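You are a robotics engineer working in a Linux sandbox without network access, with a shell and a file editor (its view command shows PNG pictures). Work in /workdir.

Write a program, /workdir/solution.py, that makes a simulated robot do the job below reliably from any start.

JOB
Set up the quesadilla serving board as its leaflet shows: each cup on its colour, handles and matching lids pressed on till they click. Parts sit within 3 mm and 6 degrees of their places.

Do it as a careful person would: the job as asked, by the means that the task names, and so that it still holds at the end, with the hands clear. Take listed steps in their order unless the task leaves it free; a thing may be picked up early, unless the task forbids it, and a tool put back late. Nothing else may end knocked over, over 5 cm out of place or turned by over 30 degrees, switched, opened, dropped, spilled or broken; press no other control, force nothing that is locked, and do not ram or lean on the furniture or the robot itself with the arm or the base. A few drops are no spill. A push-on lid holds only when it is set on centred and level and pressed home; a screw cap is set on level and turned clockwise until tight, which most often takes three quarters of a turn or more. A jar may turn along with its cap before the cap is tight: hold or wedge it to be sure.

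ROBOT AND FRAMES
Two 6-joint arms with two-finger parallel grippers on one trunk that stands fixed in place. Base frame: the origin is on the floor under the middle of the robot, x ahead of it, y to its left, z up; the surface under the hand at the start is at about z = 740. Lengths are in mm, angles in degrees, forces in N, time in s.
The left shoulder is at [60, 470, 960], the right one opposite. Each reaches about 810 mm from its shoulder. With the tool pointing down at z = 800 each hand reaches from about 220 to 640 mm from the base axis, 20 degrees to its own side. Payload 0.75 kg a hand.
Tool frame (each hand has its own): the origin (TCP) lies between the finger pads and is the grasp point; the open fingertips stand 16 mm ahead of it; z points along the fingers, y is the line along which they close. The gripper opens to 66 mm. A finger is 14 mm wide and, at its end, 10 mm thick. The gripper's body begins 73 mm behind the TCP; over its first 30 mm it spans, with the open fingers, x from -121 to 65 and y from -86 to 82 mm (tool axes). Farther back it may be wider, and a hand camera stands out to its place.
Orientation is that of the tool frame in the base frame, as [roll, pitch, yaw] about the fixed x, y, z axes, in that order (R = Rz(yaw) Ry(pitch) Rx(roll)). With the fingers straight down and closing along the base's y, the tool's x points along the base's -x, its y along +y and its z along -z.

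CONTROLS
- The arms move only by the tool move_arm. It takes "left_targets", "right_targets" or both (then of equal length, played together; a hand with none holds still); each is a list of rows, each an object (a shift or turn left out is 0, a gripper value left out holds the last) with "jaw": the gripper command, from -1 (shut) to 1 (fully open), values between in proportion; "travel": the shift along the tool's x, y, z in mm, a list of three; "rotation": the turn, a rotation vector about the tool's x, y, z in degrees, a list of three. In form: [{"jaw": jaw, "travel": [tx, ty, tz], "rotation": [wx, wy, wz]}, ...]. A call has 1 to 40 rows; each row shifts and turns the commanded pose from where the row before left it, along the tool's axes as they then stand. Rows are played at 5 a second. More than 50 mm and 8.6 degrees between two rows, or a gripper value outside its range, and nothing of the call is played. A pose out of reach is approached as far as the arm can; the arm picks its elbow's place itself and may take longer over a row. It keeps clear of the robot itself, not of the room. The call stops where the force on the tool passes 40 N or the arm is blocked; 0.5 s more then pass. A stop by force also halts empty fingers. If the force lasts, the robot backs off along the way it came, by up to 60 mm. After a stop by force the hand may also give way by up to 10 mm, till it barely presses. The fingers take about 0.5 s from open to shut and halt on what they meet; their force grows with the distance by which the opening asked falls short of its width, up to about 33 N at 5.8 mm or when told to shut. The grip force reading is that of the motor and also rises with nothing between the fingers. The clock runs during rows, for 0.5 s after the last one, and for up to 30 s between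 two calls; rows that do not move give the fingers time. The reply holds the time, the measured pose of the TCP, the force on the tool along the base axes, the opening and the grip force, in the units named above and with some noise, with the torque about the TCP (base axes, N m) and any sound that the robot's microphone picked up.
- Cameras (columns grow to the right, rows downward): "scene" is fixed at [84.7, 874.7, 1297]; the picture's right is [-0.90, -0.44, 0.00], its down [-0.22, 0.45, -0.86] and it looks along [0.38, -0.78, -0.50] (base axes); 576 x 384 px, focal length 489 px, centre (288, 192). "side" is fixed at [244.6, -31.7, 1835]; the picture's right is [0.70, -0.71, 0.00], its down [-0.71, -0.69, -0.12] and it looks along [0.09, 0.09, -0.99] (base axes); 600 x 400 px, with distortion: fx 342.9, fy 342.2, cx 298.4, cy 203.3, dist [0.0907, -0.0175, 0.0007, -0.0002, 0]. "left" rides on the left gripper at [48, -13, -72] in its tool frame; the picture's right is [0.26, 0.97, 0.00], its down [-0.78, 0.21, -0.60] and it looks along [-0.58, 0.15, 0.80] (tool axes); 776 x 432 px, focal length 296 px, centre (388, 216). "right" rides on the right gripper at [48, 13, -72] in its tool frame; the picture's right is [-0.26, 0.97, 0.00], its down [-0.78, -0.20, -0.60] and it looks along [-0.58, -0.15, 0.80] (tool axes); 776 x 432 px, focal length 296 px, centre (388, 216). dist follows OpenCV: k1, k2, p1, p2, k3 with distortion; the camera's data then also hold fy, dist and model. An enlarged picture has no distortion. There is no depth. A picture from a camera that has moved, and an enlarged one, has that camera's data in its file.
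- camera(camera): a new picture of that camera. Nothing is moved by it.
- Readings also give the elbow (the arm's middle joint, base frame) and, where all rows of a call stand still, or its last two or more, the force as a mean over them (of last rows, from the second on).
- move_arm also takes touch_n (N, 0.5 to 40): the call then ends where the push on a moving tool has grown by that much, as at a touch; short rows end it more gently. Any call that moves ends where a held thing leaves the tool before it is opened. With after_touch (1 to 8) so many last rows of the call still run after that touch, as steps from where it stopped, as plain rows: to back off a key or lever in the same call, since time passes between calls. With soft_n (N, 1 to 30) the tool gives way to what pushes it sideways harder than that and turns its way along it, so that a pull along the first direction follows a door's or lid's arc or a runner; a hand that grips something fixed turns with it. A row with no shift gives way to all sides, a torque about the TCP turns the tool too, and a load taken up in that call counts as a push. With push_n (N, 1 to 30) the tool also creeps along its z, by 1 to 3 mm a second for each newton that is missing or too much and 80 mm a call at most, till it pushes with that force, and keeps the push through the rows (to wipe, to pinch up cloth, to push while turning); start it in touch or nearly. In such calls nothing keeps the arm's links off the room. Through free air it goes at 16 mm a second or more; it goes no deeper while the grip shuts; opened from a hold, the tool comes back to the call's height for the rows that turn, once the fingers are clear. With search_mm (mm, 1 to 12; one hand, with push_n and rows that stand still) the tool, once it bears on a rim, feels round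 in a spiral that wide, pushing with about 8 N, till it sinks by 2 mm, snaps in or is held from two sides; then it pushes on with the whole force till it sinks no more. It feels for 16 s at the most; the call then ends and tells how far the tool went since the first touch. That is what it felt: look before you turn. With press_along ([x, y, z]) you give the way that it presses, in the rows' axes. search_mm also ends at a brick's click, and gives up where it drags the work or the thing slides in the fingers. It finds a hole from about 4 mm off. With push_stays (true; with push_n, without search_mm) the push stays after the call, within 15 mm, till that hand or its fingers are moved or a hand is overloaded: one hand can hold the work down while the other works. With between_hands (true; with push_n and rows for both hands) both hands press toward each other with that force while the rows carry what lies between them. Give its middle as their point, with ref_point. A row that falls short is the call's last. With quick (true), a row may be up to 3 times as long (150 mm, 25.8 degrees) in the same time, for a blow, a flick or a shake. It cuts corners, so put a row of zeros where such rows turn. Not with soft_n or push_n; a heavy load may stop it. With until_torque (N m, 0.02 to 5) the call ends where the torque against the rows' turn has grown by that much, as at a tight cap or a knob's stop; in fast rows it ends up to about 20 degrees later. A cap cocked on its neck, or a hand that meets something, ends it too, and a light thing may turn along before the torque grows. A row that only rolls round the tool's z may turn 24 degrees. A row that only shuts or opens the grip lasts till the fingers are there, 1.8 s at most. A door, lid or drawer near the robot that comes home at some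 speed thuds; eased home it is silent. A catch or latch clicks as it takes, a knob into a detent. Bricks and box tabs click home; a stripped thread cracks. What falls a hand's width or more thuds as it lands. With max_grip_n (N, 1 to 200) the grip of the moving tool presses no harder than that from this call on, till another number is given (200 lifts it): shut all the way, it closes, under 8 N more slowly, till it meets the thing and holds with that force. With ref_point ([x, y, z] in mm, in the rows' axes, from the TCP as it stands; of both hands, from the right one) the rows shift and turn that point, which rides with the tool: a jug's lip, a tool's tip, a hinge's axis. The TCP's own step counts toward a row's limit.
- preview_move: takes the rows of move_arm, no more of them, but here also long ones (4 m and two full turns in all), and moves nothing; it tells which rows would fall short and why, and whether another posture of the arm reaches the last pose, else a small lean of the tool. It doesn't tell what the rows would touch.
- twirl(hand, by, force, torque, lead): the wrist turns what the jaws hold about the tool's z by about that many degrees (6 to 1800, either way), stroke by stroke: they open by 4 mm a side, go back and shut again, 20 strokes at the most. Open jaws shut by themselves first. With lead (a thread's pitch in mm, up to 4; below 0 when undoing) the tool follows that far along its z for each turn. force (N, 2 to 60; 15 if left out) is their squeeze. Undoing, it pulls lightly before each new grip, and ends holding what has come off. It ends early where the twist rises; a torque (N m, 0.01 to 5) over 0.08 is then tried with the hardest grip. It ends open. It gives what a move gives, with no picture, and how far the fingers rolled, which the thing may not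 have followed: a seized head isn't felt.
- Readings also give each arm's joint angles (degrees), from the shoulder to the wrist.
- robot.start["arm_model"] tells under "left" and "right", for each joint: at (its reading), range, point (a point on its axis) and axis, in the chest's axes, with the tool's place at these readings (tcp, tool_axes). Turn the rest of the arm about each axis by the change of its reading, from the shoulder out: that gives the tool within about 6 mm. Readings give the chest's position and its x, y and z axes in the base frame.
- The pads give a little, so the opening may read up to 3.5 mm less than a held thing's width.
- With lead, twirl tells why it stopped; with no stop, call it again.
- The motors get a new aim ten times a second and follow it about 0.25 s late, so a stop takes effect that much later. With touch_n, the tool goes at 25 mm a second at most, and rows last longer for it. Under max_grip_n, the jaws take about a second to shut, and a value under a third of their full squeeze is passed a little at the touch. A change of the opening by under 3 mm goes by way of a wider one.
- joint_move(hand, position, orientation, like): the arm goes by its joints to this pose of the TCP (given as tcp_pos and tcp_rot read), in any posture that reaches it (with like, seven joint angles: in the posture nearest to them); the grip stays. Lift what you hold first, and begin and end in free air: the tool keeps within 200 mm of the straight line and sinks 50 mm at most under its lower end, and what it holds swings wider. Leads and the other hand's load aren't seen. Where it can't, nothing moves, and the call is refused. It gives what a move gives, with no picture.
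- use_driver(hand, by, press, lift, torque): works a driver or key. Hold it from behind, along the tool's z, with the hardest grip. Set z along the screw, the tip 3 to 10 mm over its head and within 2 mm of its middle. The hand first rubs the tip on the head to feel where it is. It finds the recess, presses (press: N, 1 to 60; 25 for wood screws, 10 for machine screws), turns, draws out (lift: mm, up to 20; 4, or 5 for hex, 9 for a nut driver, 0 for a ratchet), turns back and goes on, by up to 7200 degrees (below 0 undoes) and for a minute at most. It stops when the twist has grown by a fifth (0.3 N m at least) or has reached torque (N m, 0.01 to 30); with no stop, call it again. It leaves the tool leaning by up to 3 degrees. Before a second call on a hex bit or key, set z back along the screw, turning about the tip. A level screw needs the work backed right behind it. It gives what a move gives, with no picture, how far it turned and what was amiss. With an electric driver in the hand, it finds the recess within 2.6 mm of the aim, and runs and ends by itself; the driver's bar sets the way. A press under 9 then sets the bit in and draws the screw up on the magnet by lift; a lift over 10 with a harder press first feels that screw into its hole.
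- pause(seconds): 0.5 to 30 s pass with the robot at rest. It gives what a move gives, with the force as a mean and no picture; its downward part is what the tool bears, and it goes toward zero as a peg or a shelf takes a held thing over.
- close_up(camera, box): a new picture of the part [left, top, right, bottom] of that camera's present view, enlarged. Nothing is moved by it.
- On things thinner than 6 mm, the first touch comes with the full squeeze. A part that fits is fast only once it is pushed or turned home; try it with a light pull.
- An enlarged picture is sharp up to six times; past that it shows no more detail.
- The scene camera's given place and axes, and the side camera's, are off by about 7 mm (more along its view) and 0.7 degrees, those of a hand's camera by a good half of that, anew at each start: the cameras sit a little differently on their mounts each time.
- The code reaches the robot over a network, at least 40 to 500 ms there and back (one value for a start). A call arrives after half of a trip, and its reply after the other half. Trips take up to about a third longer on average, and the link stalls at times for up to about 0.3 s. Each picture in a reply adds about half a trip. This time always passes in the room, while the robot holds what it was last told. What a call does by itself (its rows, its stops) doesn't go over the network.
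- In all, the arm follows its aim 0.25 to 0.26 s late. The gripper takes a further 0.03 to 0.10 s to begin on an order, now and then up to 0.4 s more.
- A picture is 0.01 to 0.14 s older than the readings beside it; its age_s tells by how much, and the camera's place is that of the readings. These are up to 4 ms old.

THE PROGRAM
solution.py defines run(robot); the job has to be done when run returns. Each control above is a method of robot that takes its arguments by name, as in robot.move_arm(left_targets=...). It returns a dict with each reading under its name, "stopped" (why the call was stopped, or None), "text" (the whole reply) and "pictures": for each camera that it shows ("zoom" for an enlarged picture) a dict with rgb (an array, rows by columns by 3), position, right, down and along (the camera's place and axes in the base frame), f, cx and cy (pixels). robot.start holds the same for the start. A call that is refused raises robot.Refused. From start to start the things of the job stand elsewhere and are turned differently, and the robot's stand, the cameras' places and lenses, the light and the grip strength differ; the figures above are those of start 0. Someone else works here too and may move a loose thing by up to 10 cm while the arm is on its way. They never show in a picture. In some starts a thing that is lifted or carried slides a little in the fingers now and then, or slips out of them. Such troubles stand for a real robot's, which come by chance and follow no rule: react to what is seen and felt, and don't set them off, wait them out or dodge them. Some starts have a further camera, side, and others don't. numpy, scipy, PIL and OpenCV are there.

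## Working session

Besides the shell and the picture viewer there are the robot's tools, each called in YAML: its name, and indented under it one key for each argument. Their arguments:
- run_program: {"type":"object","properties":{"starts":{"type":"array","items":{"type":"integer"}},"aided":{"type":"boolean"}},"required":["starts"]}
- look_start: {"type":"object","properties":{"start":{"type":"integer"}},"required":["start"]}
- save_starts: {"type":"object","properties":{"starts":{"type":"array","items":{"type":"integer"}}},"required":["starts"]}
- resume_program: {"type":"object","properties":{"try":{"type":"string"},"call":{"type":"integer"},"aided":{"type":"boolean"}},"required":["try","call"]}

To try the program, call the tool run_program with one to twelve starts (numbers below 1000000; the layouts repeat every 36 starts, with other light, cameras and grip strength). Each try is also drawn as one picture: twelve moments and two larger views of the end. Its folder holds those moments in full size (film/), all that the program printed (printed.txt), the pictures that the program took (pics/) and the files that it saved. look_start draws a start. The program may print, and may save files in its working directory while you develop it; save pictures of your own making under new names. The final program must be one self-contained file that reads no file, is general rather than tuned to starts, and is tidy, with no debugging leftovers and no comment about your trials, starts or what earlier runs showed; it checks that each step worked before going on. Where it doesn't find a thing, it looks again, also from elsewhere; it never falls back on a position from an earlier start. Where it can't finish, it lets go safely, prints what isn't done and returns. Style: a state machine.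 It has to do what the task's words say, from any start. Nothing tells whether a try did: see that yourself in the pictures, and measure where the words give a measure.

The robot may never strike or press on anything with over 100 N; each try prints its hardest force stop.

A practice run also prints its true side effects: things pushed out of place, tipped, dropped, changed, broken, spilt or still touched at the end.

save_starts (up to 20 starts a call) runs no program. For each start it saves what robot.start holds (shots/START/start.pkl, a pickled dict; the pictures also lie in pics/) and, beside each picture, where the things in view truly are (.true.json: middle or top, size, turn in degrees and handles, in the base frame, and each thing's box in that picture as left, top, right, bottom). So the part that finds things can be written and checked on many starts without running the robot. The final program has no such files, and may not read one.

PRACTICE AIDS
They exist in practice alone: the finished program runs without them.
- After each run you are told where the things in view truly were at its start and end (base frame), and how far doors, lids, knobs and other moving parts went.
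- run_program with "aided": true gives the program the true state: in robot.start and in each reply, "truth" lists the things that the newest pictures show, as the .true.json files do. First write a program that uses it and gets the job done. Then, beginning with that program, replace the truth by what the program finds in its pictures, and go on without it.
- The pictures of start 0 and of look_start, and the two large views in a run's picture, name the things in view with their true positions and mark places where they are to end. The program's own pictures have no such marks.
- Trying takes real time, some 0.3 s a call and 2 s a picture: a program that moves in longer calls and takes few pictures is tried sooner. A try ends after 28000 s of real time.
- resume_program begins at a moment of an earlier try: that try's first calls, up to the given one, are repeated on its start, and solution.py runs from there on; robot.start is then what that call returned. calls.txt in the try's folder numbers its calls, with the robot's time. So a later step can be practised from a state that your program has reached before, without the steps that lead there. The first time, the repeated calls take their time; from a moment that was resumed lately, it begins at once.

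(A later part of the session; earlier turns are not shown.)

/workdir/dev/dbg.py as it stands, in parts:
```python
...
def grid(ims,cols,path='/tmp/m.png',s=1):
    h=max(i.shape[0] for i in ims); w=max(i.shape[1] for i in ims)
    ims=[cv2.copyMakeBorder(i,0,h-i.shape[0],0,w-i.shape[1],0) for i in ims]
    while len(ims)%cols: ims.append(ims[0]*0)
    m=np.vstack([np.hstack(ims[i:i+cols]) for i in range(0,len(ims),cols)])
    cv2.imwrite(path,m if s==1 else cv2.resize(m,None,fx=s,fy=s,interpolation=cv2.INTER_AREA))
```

```bash
cd /workdir/runs/010_start9; grep -v '^[0-5]\?[0-9] move' log.txt | cut -c1-330
```

```text
48 board [426.5  49.5 764.0] -91
48 rack [431.2 363.3 738.9] -91
48 divider [432.1 423.3 744.9] -1
48 divider [431.6 393.3 744.9] -1
48 divider [431.2 363.3 744.9] -1
48 divider [430.7 333.3 744.9] -1
48 divider [430.2 303.3 744.9] -1
48 spoon [351.9 414.5 742.9] -91
48 spoon [351.2 364.5 742.9] -91
48 spoon [350.4 314.5 742.9] -91
48 handle [ 633.4 -135.1  739.2] 95
48 handle [645.0 148.4 739.3] 23
48 red lid [ 577.0 -321.5  739.5] 0
48 white lid [ 375.9 -304.1  740.5] 0
48 green lid [ 479.6 -290.8  740.1] 0
48 red cup [ 472.8 -160.8  738.2] 0
48 white cup [ 724.2 -188.3  739.4] 0
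48 green cup [ 392.0 -213.4  739.2] 0
48 quesadilla [624.2 301.3 738.6] 176
48 quesadilla [626.8 268.8 740.5] -4
48 quesadilla [512.6 333.5 739.1] 86
48 ===== handle
48 plan 4.188935669678452 left 24.0
51 fit 1 handle sup 0.95 seen 127 share 1.00 d [-13.9 -10.3  -0.3   0.0   0.0  -1.4] at [636.1 133.5 739.7]
53 fit 2 handle sup 0.90 seen 105 share 0.83 d [ 0.1 -0.2 -0.3  0.1 -0.0  0.1] at [636.4 133.3 739.7]
56 play {'max_grip_n': 200} [625.2 134.4 768.9] op 13.2 grip 32.8 F [-3.3  1.0  3.0] left joints allow a turn about the tool's z of: [60.0, -280.0]
58 fit 3 handle sup 0.83 seen 64 share 0.50 d [-2.7 -0.3 11.8  0.2  2.9  1.4] at [632.0 139.9 769.7]
60 fit 4 handle sup 0.83 seen 64 share 0.50 d [ 0.5  0.0  0.9  0.4 -0.0 -0.2] at [431.8 191.0 804.2]
60 fit 5 board sup 0.98 seen 152 share 0.36 d [-0.0 -0.7 -0.9 -0.0  0.1 -0.1] at [425.8  49.6 763.1]
61 move l 4 [435.9 192.7 812.9] err [1.6 1.2 1.3] [-0.1 -0.3 -0.3] F [ 0.9 -0.4  1.7] op 13.2 left joints allow a turn about the tool's z of: [200.0, -140.0]
62 fit 6 handle sup 0.85 seen 63 share 0.51 d [ 0.1  0.0  0.3  0.1 -0.1 -0.1] at [429.9 193.6 786.6]
62 fit 7 board sup 0.98 seen 121 share 0.29 d [ 0.3 -0.2 -1.0  0.0  0.1 -0.0] at [425.6  49.3 763.0]
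63 move l 2 [435.7 192.6 806.5] err [-0.7 -0.7  0.3] [-0.1  0.2 -0.2] F [-1.0  1.2  0.2] op 13.2 left joints allow a turn about the tool's z of: [200.0, -140.0]
64 move l 2 [435.7 192.6 804.5] err [ 1.4 -0.6  0.2] [-0.3 -0.3 -0.1] F [ 1.4 -0.7  0.5] op 13.2 left joints allow a turn about the tool's z of: [200.0, -140.0]
65 move l 2 [435.7 192.6 803.0] err [ 1.1 -0.5  0.7] [ 0.1 -0.4 -0.2] F [-0.7  0.7  1.5] op 13.2 left joints allow a turn about the tool's z of: [200.0, -140.0]
66 move l 2 [435.7 192.6 801.5] err [ 0.8  0.4 -0.1] [-0.1 -0.2  0.5] F [-2.1  1.5  0.7] op 13.2 left joints allow a turn about the tool's z of: [200.0, -140.0]
68 move l 4 [435.7 192.6 797.0] err [0.9 0.1 3.1] [-0.1  0.0  0.4] F [-1.3  2.0  2.0] op 13.2 left joints allow a turn about the tool's z of: [200.0, -140.0]
68 short 3.1075500643895566
69 play {'push_n': 12, 'search_mm': 3, 'press_along': [-0.3636338580568225, 0.01335922344611382, 0.9314461597020127]} [438.1 192.0 792.7] op 13.2 grip 32.6 F [ 3.7 -3.5  4.1] left joints allow a turn about the tool's z of: [200.0, -150.0] | the left tool went since the first touch: [1.0, -0.1, -1.7] | heard: snap | stopped in ro
69 height 2.1913270743401654
70 fit 8 handle sup 0.83 seen 61 share 0.49 d [-1.5  0.3  1.1  0.4  1.2 -0.5] at [429.3 191.7 766.5]
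71 play {'max_grip_n': 200.0} [437.8 192.2 793.0] op 24.3 grip 0.0 F [-5.2  1.9 -0.1] left joints allow a turn about the tool's z of: [200.0, -150.0]
72 move l 8 [450.3 192.4 860.6] err [ 4.1 -5.0  5.8] [-1.1 -1.1 -0.0] F [ 0.0  0.5 -4.1] op 24.3 left joints allow a turn about the tool's z of: [200.0, -140.0]
73 play {'max_grip_n': 200.0} [455.3 187.7 868.3] op 65.7 grip 0.1 F [-1.0  0.1 -2.5] left joints allow a turn about the tool's z of: [200.0, -140.0]
74 fit 9 board sup 0.89 seen 213 share 0.48 d [-0.4  0.2 -0.9 -0.0 -0.0  0.1] at [425.8  49.7 763.1]
74 fit 10 handle sup 0.92 seen 105 share 0.90 d [-0.8 -0.4  0.5 -0.3 -1.0 -0.4] at [428.1 192.0 767.1]
74 final [-0.1 -0.6  4.0 -0.4 -0.1 -0.8]
74 ===== handle
74 plan 4.880133185239886 right 16.0
75 move l 1 [455.1 187.7 868.3] err [ 0.5 -0.2  0.5] [ 0.0 -0.0 -0.1] F [-0.4  0.0 -2.8] op 65.7 left joints allow a turn about the tool's z of: [200.0, -140.0]
77 move l 13 [ 340.0  500.0 1030.0] err [-2.5 -1.6  7.3] [-0.2 -1.2 -0.5] F [ 4.8  0.6 -0.5] op 65.7 left joints allow a turn about the tool's z of: [170.0, -170.0]
78 move r 20 [ 619.4 -145.2  847.8] err [-3.6  2.0 -7.4] [-0.3  0.8  0.4] F [2.6 1.3 2.9] op 65.8 right joints allow a turn about the tool's z of: [250.0, -100.0]
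79 fit 11 handle sup 0.97 seen 101 share 0.71 d [0.2 1.7 0.4 0.0 0.0 0.0] at [ 631.7 -135.0  740.4]
80 move r 3 [ 628.4 -134.6  806.4] err [2.9 0.3 1.6] [ 0.5 -0.2 -0.5] F [-10.6  -5.3   1.7] op 31.0 right joints allow a turn about the tool's z of: [240.0, -100.0]
81 fit 12 handle sup 0.95 seen 75 share 0.55 d [-0.1  0.2  0.8  0.0  0.0 -0.0] at [ 631.5 -135.1  740.8]
82 move r 3 [ 628.2 -134.7  787.7] err [1.2 1.0 3.2] [ 0.3 -0.7  0.1] F [2.2 2.1 1.8] op 31.0 right joints allow a turn about the tool's z of: [250.0, -100.0]
83 move r 4 [ 628.2 -134.7  782.7] err [-1.4  0.0 -4.8] [-0.1  0.5 -0.3] F [-0.6  0.5  1.3] op 31.0 right joints allow a turn about the tool's z of: [240.0, -100.0]
84 play {'max_grip_n': 200} [ 627.3 -134.4  779.0] op 13.2 grip 33.2 F [-4.7 -3.6  0.3] right joints allow a turn about the tool's z of: [240.0, -100.0]
85 move r 7 [ 627.3 -134.4  824.0] err [ -7.0  -3.8 -30.4] [-1.2  2.2 -0.0] F [ 0.0 -0.6 -4.7] op 13.2 right joints allow a turn about the tool's z of: [240.0, -100.0]
86 fit 13 handle sup 0.85 seen 72 share 0.64 d [-1.1 -0.6  6.1 -1.7  0.6 -0.2] at [ 632.0 -139.8  759.2]
87 move r 28 [424.8 -93.8 837.7] err [0.9 1.0 8.0] [0.6 0.2 0.1] F [2.1 1.6 2.4] op 13.1 right joints allow a turn about the tool's z of: [110.0, -230.0]
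88 fit 14 handle sup 0.86 seen 72 share 0.64 d [-0.2  0.1  0.2  0.1  0.2 -0.0] at [424.2 -91.7 809.4]
88 fit 15 board sup 0.72 seen 102 share 0.17 d [-0.4  1.2  0.2  0.0  0.0  0.1] at [427.0  50.0 764.2]
89 move r 4 [426.3 -93.5 822.5] err [ 0.8  1.1 -0.9] [ 0.5 -0.1 -0.0] F [2.1 1.3 2.2] op 13.1 right joints allow a turn about the tool's z of: [110.0, -230.0]
90 fit 16 handle sup 0.85 seen 72 share 0.64 d [ 0.1  0.1 -0.1  0.2 -0.1  0.0] at [425.8 -91.5 784.8]
90 fit 17 board sup 0.64 seen 83 share 0.14 d [ 0.1 -0.1 -0.1  0.1 -0.0 -0.1] at [426.9  50.0 763.9]
91 move r 1 [426.0 -93.5 816.5] err [-1.0 -0.9 -1.2] [-0.5  0.1  0.0] F [ 0.1 -1.5  0.5] op 13.1 right joints allow a turn about the tool's z of: [110.0, -230.0]
92 move r 2 [426.0 -93.5 814.5] err [ 0.5 -3.6 -1.6] [-0.3  0.6 -0.7] F [-0.6  0.3  2.0] op 13.1 right joints allow a turn about the tool's z of: [110.0, -230.0]
93 move r 3 [426.0 -93.5 813.0] err [ 0.8 -1.3  0.1] [-0.3  0.1 -0.2] F [-4.7 -6.5  2.7] op 13.1 right joints allow a turn about the tool's z of: [110.0, -230.0]
94 move r 2 [426.0 -93.5 811.5] err [0.9 2.9 1.8] [ 0.6 -0.5  0.4] F [3.5 2.4 7.6] op 13.1 right joints allow a turn about the tool's z of: [110.0, -230.0]
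96 move r 5 [426.0 -93.5 807.0] err [1.0 2.6 6.1] [ 0.6 -0.4 -0.0] F [0.3 0.3 8.9] op 13.1 right joints allow a turn about the tool's z of: [110.0, -230.0]
96 short 6.092934067690862
97 play {'push_n': 12, 'search_mm': 3, 'press_along': [0.2978932887223197, -0.03477105877209992, 0.9539657027409674]} [424.8 -93.8 802.0] op 12.9 grip 33.2 F [-1.9 -0.1  6.5] right joints allow a turn about the tool's z of: [110.0, -240.0] | the right tool went since the first touch: [-2.4, -3.2, -10.9] | heard: snap | stopped i
97 height 1.5036682810664388
98 fit 18 handle sup 0.78 seen 72 share 0.63 d [-1.4  0.1  0.2  0.3  2.7  0.1] at [423.3 -93.0 765.5]
99 play {'max_grip_n': 200.0} [424.6 -93.8 801.8] op 24.0 grip 0.0 F [ 0.6  2.7 -0.2] right joints allow a turn about the tool's z of: [110.0, -240.0]
100 move r 8 [413.5 -94.7 870.0] err [ 5.0  4.6 12.8] [ 1.1 -1.4  0.2] F [ 0.1 -1.4 -3.9] op 24.0 right joints allow a turn about the tool's z of: [110.0, -230.0]
101 play {'max_grip_n': 200.0} [418.0 -89.4 883.3] op 65.7 grip 0.1 F [ 0.1 -0.3 -3.9] right joints allow a turn about the tool's z of: [110.0, -230.0]
102 fit 19 board sup 0.76 seen 104 share 0.17 d [ 0.1  0.3  0.3  0.0  0.0 -0.0] at [427.2  49.9 764.3]
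102 fit 20 handle sup 0.95 seen 87 share 0.68 d [-0.2  0.3  1.6 -0.1 -0.0  0.2] at [423.1 -92.6 767.3]
102 final [-1.9  0.4  3.1  0.8  1.0 -0.0]
102 ===== divider
102 plan 0.029155901594664364 left 0.0
103 move r 1 [418.1 -89.5 883.3] err [0.2 0.4 0.8] [ 0.1 -0.0 -0.1] F [ 0.8  0.3 -2.9] op 65.7 right joints allow a turn about the tool's z of: [110.0, -230.0]
105 move r 15 [ 340.0 -500.0 1030.0] err [ 0.4 -0.2  6.8] [-0.9 -1.6  0.1] F [ 0.7  0.7 -3.6] op 65.7 right joints allow a turn about the tool's z of: [170.0, -170.0]
106 move l 9 [435.4 423.3 855.9] err [-4.4 -1.6  0.7] [-0.1  0.6  0.0] F [1.3 0.1 1.9] op 65.7 left joints allow a turn about the tool's z of: [180.0, -160.0]
107 fit 21 rack sup 0.78 seen 303 share 0.30 d [ 9.8 -3.3 -2.1 -0.0  0.0 -1.0] at [427.7 353.5 737.9]
108 move l 4 [433.0 413.4 808.9] err [0.7 0.6 0.9] [-0.0  0.1 -0.3] F [0.9 0.0 1.7] op 17.8 left joints allow a turn about the tool's z of: [180.0, -160.0]
109 fit 22 rack sup 0.77 seen 225 share 0.21 d [ 0.4 -1.2 -2.2 -0.1 -0.1 -0.0] at [426.4 353.2 737.8]
110 move l 3 [431.8 413.1 789.7] err [ 0.1  0.3 -0.0] [ 0.2 -0.1 -0.3] F [1.9 0.1 3.3] op 17.8 left joints allow a turn about the tool's z of: [180.0, -160.0]
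111 move l 3 [431.8 413.1 784.7] err [-1.1 -0.9  0.7] [-0.2 -0.0  0.1] F [ 0.6 -0.5  2.5] op 17.8 left joints allow a turn about the tool's z of: [180.0, -160.0]
112 play {'max_grip_n': 200} [430.5 412.3 785.0] op 4.8 grip 32.6 F [-3.5  1.5  4.9] left joints allow a turn about the tool's z of: [180.0, -160.0]
113 move l 7 [430.5 412.3 830.0] err [-4.0 -0.0 -4.6] [-0.0  0.4  0.2] F [ 0.0 -0.1 -4.1] op 4.8 left joints allow a turn about the tool's z of: [180.0, -160.0]
114 fit 23 divider sup 0.77 seen 60 share 0.47 d [ 3.3  0.4 -2.8 -0.4 -0.0 -0.2] at [426.4 412.4 781.5]
115 move l 20 [427.1  45.2 836.2] err [-2.0 -0.4 -5.8] [ 0.5  0.5 -0.2] F [ 0.2 -0.7  1.5] op 4.8 left joints allow a turn about the tool's z of: [220.0, -120.0]
116 fit 24 divider sup 0.71 seen 58 share 0.45 d [-0.2 -0.0 -0.8 -0.2  0.0 -0.2] at [424.5  45.9 785.5]
116 fit 25 board sup 0.66 seen 323 share 0.41 d [ 0.9 -1.0  0.0 -0.0 -0.0  0.0] at [426.2  49.0 764.0]
117 move l 2 [426.4  44.2 820.7] err [-1.5 -0.7 -0.6] [-0.0 -0.1  0.1] F [ 0.9 -2.2  1.1] op 4.8 left joints allow a turn about the tool's z of: [220.0, -120.0]
118 fit 26 divider sup 0.71 seen 58 share 0.45 d [-0.1  0.0 -0.2 -0.0  0.1  0.1] at [424.8  44.6 774.9]
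118 fit 27 board sup 0.71 seen 274 share 0.35 d [-0.2 -0.1 -0.1 -0.0 -0.0 -0.1] at [426.1  49.2 763.9]
119 move l 1 [426.2  44.4 814.8] err [ 0.3 -2.6  2.1] [-0.5 -0.3  0.3] F [-6.9  6.5  1.1] op 4.8 left joints allow a turn about the tool's z of: [220.0, -120.0]
120 move l 3 [426.2  44.4 812.8] err [-3.3  2.4 -2.6] [ 0.4  0.5 -0.2] F [ 1.3 -1.2  1.8] op 4.8 left joints allow a turn about the tool's z of: [220.0, -120.0]
121 move l 3 [426.2  44.4 811.3] err [-0.2  0.4 -1.6] [ 0.1 -0.1 -0.0] F [-3.0  3.6  1.1] op 4.8 left joints allow a turn about the tool's z of: [220.0, -120.0]
122 move l 1 [426.2  44.4 809.8] err [ 0.3 -0.3 -0.0] [ 0.1  0.0 -0.0] F [-6.2  8.0  0.9] op 4.8 left joints allow a turn about the tool's z of: [220.0, -120.0]
124 move l 4 [426.2  44.4 805.3] err [ 1.0 -0.9  4.2] [-0.2 -0.2 -0.0] F [ 1.2 -0.2  1.1] op 4.8 left joints allow a turn about the tool's z of: [220.0, -120.0]
124 short 4.178309094175461
125 play {'push_n': 12, 'search_mm': 3, 'press_along': [0.004386983973813044, -0.0063470601744661966, 0.999970234156375]} [426.6  44.9 792.5] op 4.8 grip 33.2 F [-0.6  0.5  3.2] left joints allow a turn about the tool's z of: [220.0, -120.0] | the left tool went since the first touch: [-0.8, 2.0, -11.9] | stopped in row 3 (left 
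125 height -4.264281742212802
126 fit 28 divider sup 0.80 seen 34 share 0.27 d [ 0.7  0.3 -0.5  0.4 -1.0 -0.7] at [427.3  45.3 747.4]
127 play {'max_grip_n': 200.0} [426.9  45.2 792.7] op 12.6 grip 0.1 F [-2.8  5.3 -0.4] left joints allow a turn about the tool's z of: [220.0, -120.0]
128 move l 8 [426.6  45.2 862.7] err [ 4.0 -3.6  4.0] [-0.7 -0.6  0.1] F [ 0.2 -0.3 -2.9] op 12.6 left joints allow a turn about the tool's z of: [220.0, -120.0]
129 play {'max_grip_n': 200.0} [430.4  41.6 868.7] op 66.1 grip 0.0 F [ 0.5 -0.6 -2.3] left joints allow a turn about the tool's z of: [220.0, -120.0]
130 fit 29 board sup 0.54 seen 486 share 0.62 d [-0.5  0.5 -1.0 -0.0  0.1  0.3] at [426.6  49.7 763.0]
130 fit 30 divider sup 0.95 seen 78 share 0.54 d [-0.2 -0.5  0.0 -0.1 -0.5  0.5] at [428.0  45.8 746.5]
130 final [ 1.5  0.1 -4.5 -0.3 -1.9 -0.1]
130 ===== divider
130 plan 0.009030671018843684 left 0.0
131 move l 1 [430.4  41.5 868.7] err [ 0.3 -0.4  0.9] [-0.0 -0.0 -0.0] F [ 0.4 -0.7 -3.0] op 66.1 left joints allow a turn about the tool's z of: [220.0, -120.0]
133 move l 12 [430.8 383.2 854.8] err [6.4 0.6 4.1] [ 0.1 -0.7  0.1] F [ 1.1 -1.2  2.2] op 66.1 left joints allow a turn about the tool's z of: [180.0, -160.0]
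134 fit 31 rack sup 0.79 seen 288 share 0.31 d [ 0.0  1.5 -1.9  0.0  0.0  0.2] at [427.9 353.1 738.1]
135 move l 4 [432.1 383.0 809.2] err [2.0 1.1 1.4] [ 0.1 -0.5  0.0] F [1.0 0.0 1.9] op 17.6 left joints allow a turn about the tool's z of: [180.0, -160.0]
136 fit 32 rack sup 0.72 seen 217 share 0.22 d [ 0.3 -0.2 -2.3  0.0  0.0 -0.0] at [427.7 352.8 737.7]
137 move l 3 [431.9 382.6 789.8] err [-0.4  1.4 -1.2] [ 0.2  0.1 -0.1] F [1.4 0.5 1.9] op 17.6 left joints allow a turn about the tool's z of: [180.0, -160.0]
138 move l 2 [431.9 382.6 784.8] err [-0.9  0.3 -1.1] [ 0.0  0.2 -0.1] F [ 0.1 -1.0  2.1] op 17.6 left joints allow a turn about the tool's z of: [180.0, -160.0]
139 play {'max_grip_n': 200} [431.4 382.4 783.5] op 5.0 grip 32.6 F [1.8 1.0 5.7] left joints allow a turn about the tool's z of: [180.0, -160.0]
140 move l 7 [431.4 382.4 828.5] err [ 2.6 -0.2 -0.9] [-0.0 -0.3  0.1] F [ 1.7 -0.1 -3.2] op 5.0 left joints allow a turn about the tool's z of: [180.0, -160.0]
141 fit 33 divider sup 0.64 seen 60 share 0.43 d [ 1.5 -0.2  4.7 -0.3  0.7  0.1] at [432.3 381.9 791.3]
142 move l 17 [428.3  74.6 827.4] err [1.2 0.6 0.7] [-0.0  0.0 -0.2] F [ 1.7 -0.6  1.1] op 5.0 left joints allow a turn about the tool's z of: [220.0, -120.0]
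143 fit 34 divider sup 0.71 seen 60 share 0.43 d [ 0.3  0.1 -1.2  0.5 -0.6 -0.3] at [428.2  75.6 790.5]
143 fit 35 board sup 0.55 seen 337 share 0.39 d [ 0.4 -0.7  0.0  0.0 -0.0 -0.3] at [425.9  49.3 764.0]
144 move l 3 [427.8  74.6 813.6] err [ 0.1  1.6 -0.9] [0.0 0.2 0.2] F [ 0.2 -0.5  1.5] op 5.0 left joints allow a turn about the tool's z of: [220.0, -120.0]
145 fit 36 divider sup 0.77 seen 64 share 0.49 d [ 0.5  0.1 -2.3 -0.1 -1.0 -0.5] at [426.8  76.1 772.8]
145 fit 37 board sup 0.57 seen 270 share 0.31 d [ 0.1  0.1 -0.4 -0.0  0.0 -0.1] at [426.0  49.2 763.6]
146 move l 1 [428.1  74.2 809.5] err [-1.5  1.6 -0.0] [ 0.0 -0.1 -0.2] F [-6.0  6.0  0.0] op 5.0 left joints allow a turn about the tool's z of: [220.0, -120.0]
147 move l 2 [428.1  74.2 807.5] err [ 0.1 -0.1  0.3] [0.4 0.2 0.1] F [-5.4  6.1  0.2] op 5.0 left joints allow a turn about the tool's z of: [220.0, -120.0]
148 move l 2 [428.1  74.2 806.0] err [-2.3  0.8 -2.5] [0.2 0.6 0.3] F [ 5.0 -5.8 -1.2] op 5.0 left joints allow a turn about the tool's z of: [220.0, -120.0]
149 move l 2 [428.1  74.2 804.5] err [ 2.0 -2.7  2.5] [-0.5 -0.4 -0.0] F [-1.9  0.9 -2.0] op 5.0 left joints allow a turn about the tool's z of: [220.0, -120.0]
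151 move l 6 [428.1  74.2 800.0] err [ 2.1 -1.8  3.1] [-0.5 -0.5 -0.1] F [ 3.3 -2.8  8.4] op 5.0 left joints allow a turn about the tool's z of: [220.0, -120.0]
151 short 3.0962486186058413
152 play {'push_n': 12, 'search_mm': 3, 'press_along': [-0.006374086844093443, 0.011289609901929745, 0.9999159543307458]} [428.8  74.9 790.8] op 5.0 grip 32.6 F [ 2.1 -1.6  1.9] left joints allow a turn about the tool's z of: [220.0, -120.0] | the left tool went since the first touch: [-1.7, 2.5, -12.2] | stopped in row 3 (left 
152 height -0.6634449801765641
153 fit 38 divider sup 0.80 seen 37 share 0.30 d [ 0.6  0.3 -0.8  0.1 -1.2 -0.3] at [428.0  74.1 750.3]
154 play {'max_grip_n': 200.0} [428.9  75.0 790.8] op 12.6 grip 0.1 F [ 2.5 -2.4  0.5] left joints allow a turn about the tool's z of: [220.0, -120.0]
155 move l 8 [429.0  75.7 860.8] err [1.0 0.4 5.4] [-0.3 -0.6  0.1] F [ 0.1  0.5 -3.2] op 12.6 left joints allow a turn about the tool's z of: [220.0, -120.0]
156 play {'max_grip_n': 200.0} [430.8  75.4 870.0] op 65.8 grip 0.0 F [-0.9  1.3 -3.3] left joints allow a turn about the tool's z of: [220.0, -120.0]
157 fit 39 board sup 0.47 seen 481 share 0.57 d [ 0.7  1.1 -1.8 -0.0  0.1  0.4] at [427.1  48.4 762.2]
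157 fit 40 divider sup 0.91 seen 78 share 0.57 d [-1.0  1.5 -1.2  1.4 -0.1  0.5] at [428.2  75.4 747.6]
157 final [ 0.8  2.0 -2.6  0.6 -1.9  0.3]
157 ===== green cup
157 plan 0.9137683181526717 right 16.0
158 move l 1 [430.8  75.3 870.2] err [0.1 0.1 0.6] [-0.0  0.1 -0.0] F [ 2.7 -2.7 -1.8] op 65.8 left joints allow a turn about the tool's z of: [220.0, -120.0]
160 move l 15 [ 340.0  500.0 1030.0] err [-3.2  3.1  1.5] [ 0.0 -0.4 -0.1] F [ 1.4  0.3 -3.1] op 65.8 left joints allow a turn about the tool's z of: [170.0, -170.0]
161 move r 19 [ 394.3 -222.0  846.4] err [2.2 2.6 0.6] [-0.0 -0.4  1.1] F [ 0.4 -0.8  1.8] op 65.7 right joints allow a turn about the tool's z of: [260.0, -80.0]
162 fit 41 green cup sup 0.65 seen 128 share 1.00 d [-1.0  0.4 -1.0 -0.0  0.0  0.0] at [ 390.9 -213.0  739.0]
163 move r 4 [ 390.8 -212.3  801.5] err [ 0.2 -0.2  1.3] [-0.2 -0.1 -0.1] F [1.4 0.9 2.5] op 65.7 right joints allow a turn about the tool's z of: [260.0, -80.0]
164 fit 42 green cup sup 0.51 seen 124 share 1.00 d [-0.0 -1.4  0.5  0.1  0.0  0.0] at [ 390.9 -214.5  740.5]
165 move r 3 [ 390.7 -213.8  784.1] err [-0.3 -1.4 -0.2] [-0.2 -0.0 -0.3] F [1.4 1.1 2.7] op 65.7 right joints allow a turn about the tool's z of: [260.0, -80.0]
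166 move r 3 [ 390.7 -213.8  779.1] err [5.2 3.5 4.9] [ 0.7 -1.1  0.2] F [-4.7 -2.1  1.5] op 65.7 right joints allow a turn about the tool's z of: [270.0, -80.0]
167 play {'max_grip_n': 20} [ 396.7 -209.8  783.4] op 50.4 grip 17.4 F [-4.1 -2.3  0.9] right joints allow a turn about the tool's z of: [270.0, -80.0]
168 move r 7 [ 396.7 -209.8  828.4] err [ -4.8  -1.4 -11.4] [-0.9  1.7 -0.7] F [-1.5  0.5 -4.8] op 50.4 right joints allow a turn about the tool's z of: [260.0, -80.0]
169 fit 43 green cup sup 0.54 seen 104 share 0.83 d [ 0.2 -0.8 -5.5 -0.6  0.6  0.0] at [ 392.2 -212.9  772.8]
170 move r 18 [490.0  -5.2 834.1] err [-0.9 -2.5 -7.8] [-0.6  0.8  0.2] F [2.0 1.9 1.7] op 50.5 right joints allow a turn about the tool's z of: [170.0, -180.0]
171 fit 44 green cup sup 0.59 seen 104 share 0.84 d [-0.2 -1.6  0.3  0.5  0.5 -0.0] at [486.4 -10.1 782.9]
171 fit 45 board sup 0.50 seen 152 share 0.18 d [-6.8  0.6 -2.4  0.1 -0.5 -0.8] at [427.7  55.2 761.6]
172 move r 3 [491.4   2.4 817.9] err [0.1 0.4 3.7] [ 0.0 -0.1 -0.0] F [ -8.9 -10.8  -1.3] op 50.5 right joints allow a turn about the tool's z of: [170.0, -180.0]
173 fit 46 green cup sup 0.59 seen 104 share 0.84 d [-0.1 -0.1  0.0  0.0  0.1  0.0] at [489.6   0.3 777.9]
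173 fit 47 board sup 0.49 seen 151 share 0.17 d [ 0.1  0.2 -2.5  0.1 -0.5  0.1] at [427.9  55.0 761.5]
174 move r 2 [491.7   2.3 811.7] err [ 1.2 -1.9 -1.5] [-0.1  0.4 -0.1] F [1.6 1.8 0.2] op 50.5 right joints allow a turn about the tool's z of: [170.0, -180.0]
175 move r 2 [491.7   2.2 809.7] err [-0.6  0.4 -0.4] [0.1 0.3 0.1] F [2.9 3.6 0.1] op 50.5 right joints allow a turn about the tool's z of: [170.0, -180.0]
176 move r 1 [491.7   2.2 808.2] err [0.3 0.4 1.2] [ 0.0 -0.1  0.0] F [2.4 3.0 0.2] op 50.5 right joints allow a turn about the tool's z of: [170.0, -180.0]
177 move r 2 [491.7   2.2 806.7] err [0.8 0.4 0.7] [ 0.3 -0.2 -0.2] F [ 5.5  5.5 10.4] op 50.2 right joints allow a turn about the tool's z of: [170.0, -180.0]
179 move r 4 [491.7   2.2 802.2] err [0.9 0.5 4.9] [ 0.3 -0.2 -0.1] F [ 4.9  4.1 11.1] op 50.2 right joints allow a turn about the tool's z of: [170.0, -180.0]
179 short 4.904205715323087
180 play {'push_n': 12, 'search_mm': 3, 'press_along': [0.2743273791793462, 0.026300918962276452, 0.9612766254800597]} [488.9  -3.7 801.9] op 50.0 grip 19.5 F [-7.5 -7.9 -1.7] right joints allow a turn about the tool's z of: [170.0, -180.0] | the right tool went since the first touch: [-3.1, -6.2, -5.3] | stopped in row 3 (right
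180 height 6.217352397142349
181 fit 48 green cup sup 0.57 seen 85 share 0.71 d [-0.6  6.2  2.4  8.1  1.1 -0.0] at [492.1  -2.1 760.7]
182 play {'max_grip_n': 200.0} [489.9  -2.7 801.9] op 61.0 grip 0.1 F [4.6 6.0 0.1] right joints allow a turn about the tool's z of: [170.0, -180.0]
183 move r 8 [482.1  -9.3 870.4] err [-1.5 -0.3  3.8] [ 0.1 -0.3  0.3] F [ 9.2  9.3 -1.4] op 61.0 right joints allow a turn about the tool's z of: [170.0, -180.0]
184 play {'max_grip_n': 200.0} [479.6 -10.3 874.4] op 65.8 grip 0.0 F [ 3.4  3.2 -1.4] right joints allow a turn about the tool's z of: [170.0, -180.0]
185 fit 49 board sup 0.50 seen 294 share 0.34 d [ 3.9 -1.3 -0.8 -0.0 -0.2  0.4] at [426.6  51.2 763.2]
185 fit 50 green cup sup 0.73 seen 122 share 1.00 d [-1.8 -1.3 -0.5  2.5  0.1  0.0] at [490.4  -3.4 761.3]
185 final [-0.5  1.7  8.0 10.9  4.9 30.6]
185 ===== green lid
185 Traceback (most recent call last):
  File "solution.py", line 1198, in run
    say('plan',carry.cost,carry.hand,180-lean_of(carry.held))
                                         ~~~~~~~^^^^^^^^^^^^
  File "solution.py", line 73, in lean_of
    return np.arccos(np.clip(T[2, 2], -1, 1)) / RAD
                             ~^^^^^^
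TypeError: 'NoneType' object is not subscriptable
```

```bash
cd /workdir/runs/010_start9; cat > /workdir/dev/mo.py <<'E'
import sys,cv2,dbg
d=sys.argv[1]; ids=[int(x) for x in sys.argv[2].split(',')]; cols=int(sys.argv[3]) if len(sys.argv)>3 else 2; s=float(sys.argv[4]) if len(sys.argv)>4 else 1
dbg.grid([cv2.imread(f'{d}/dbg/{i:03d}.jpg') for i in ids],cols,s=s)
E
python /workdir/dev/mo.py . 2,6,10,20,22,26,30,45; grep -h "stopped in" log.txt | cut -c200-600
```

```text
 about the tool's z of: [200.0, -150.0] | the left tool went since the first touch: [1.0, -0.1, -1.7] | heard: snap | stopped in row 3 (left hand): it sank and bears again, or is held from two sides; the commanded pose is now the measured one
n about the tool's z of: [110.0, -240.0] | the right tool went since the first touch: [-2.4, -3.2, -10.9] | heard: snap | stopped in row 3 (right hand): it sank and bears again, or is held from two sides; the commanded pose is now the measured one
urn about the tool's z of: [220.0, -120.0] | the left tool went since the first touch: [-0.8, 2.0, -11.9] | stopped in row 3 (left hand): it sank and bears again, or is held from two sides; the commanded pose is now the measured one
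urn about the tool's z of: [220.0, -120.0] | the left tool went since the first touch: [-1.7, 2.5, -12.2] | stopped in row 3 (left hand): it sank and bears again, or is held from two sides; the commanded pose is now the measured one
rn about the tool's z of: [170.0, -180.0] | the right tool went since the first touch: [-3.1, -6.2, -5.3] | stopped in row 3 (right hand): it sank and bears again, or is held from two sides; the commanded pose is now the measured one
```

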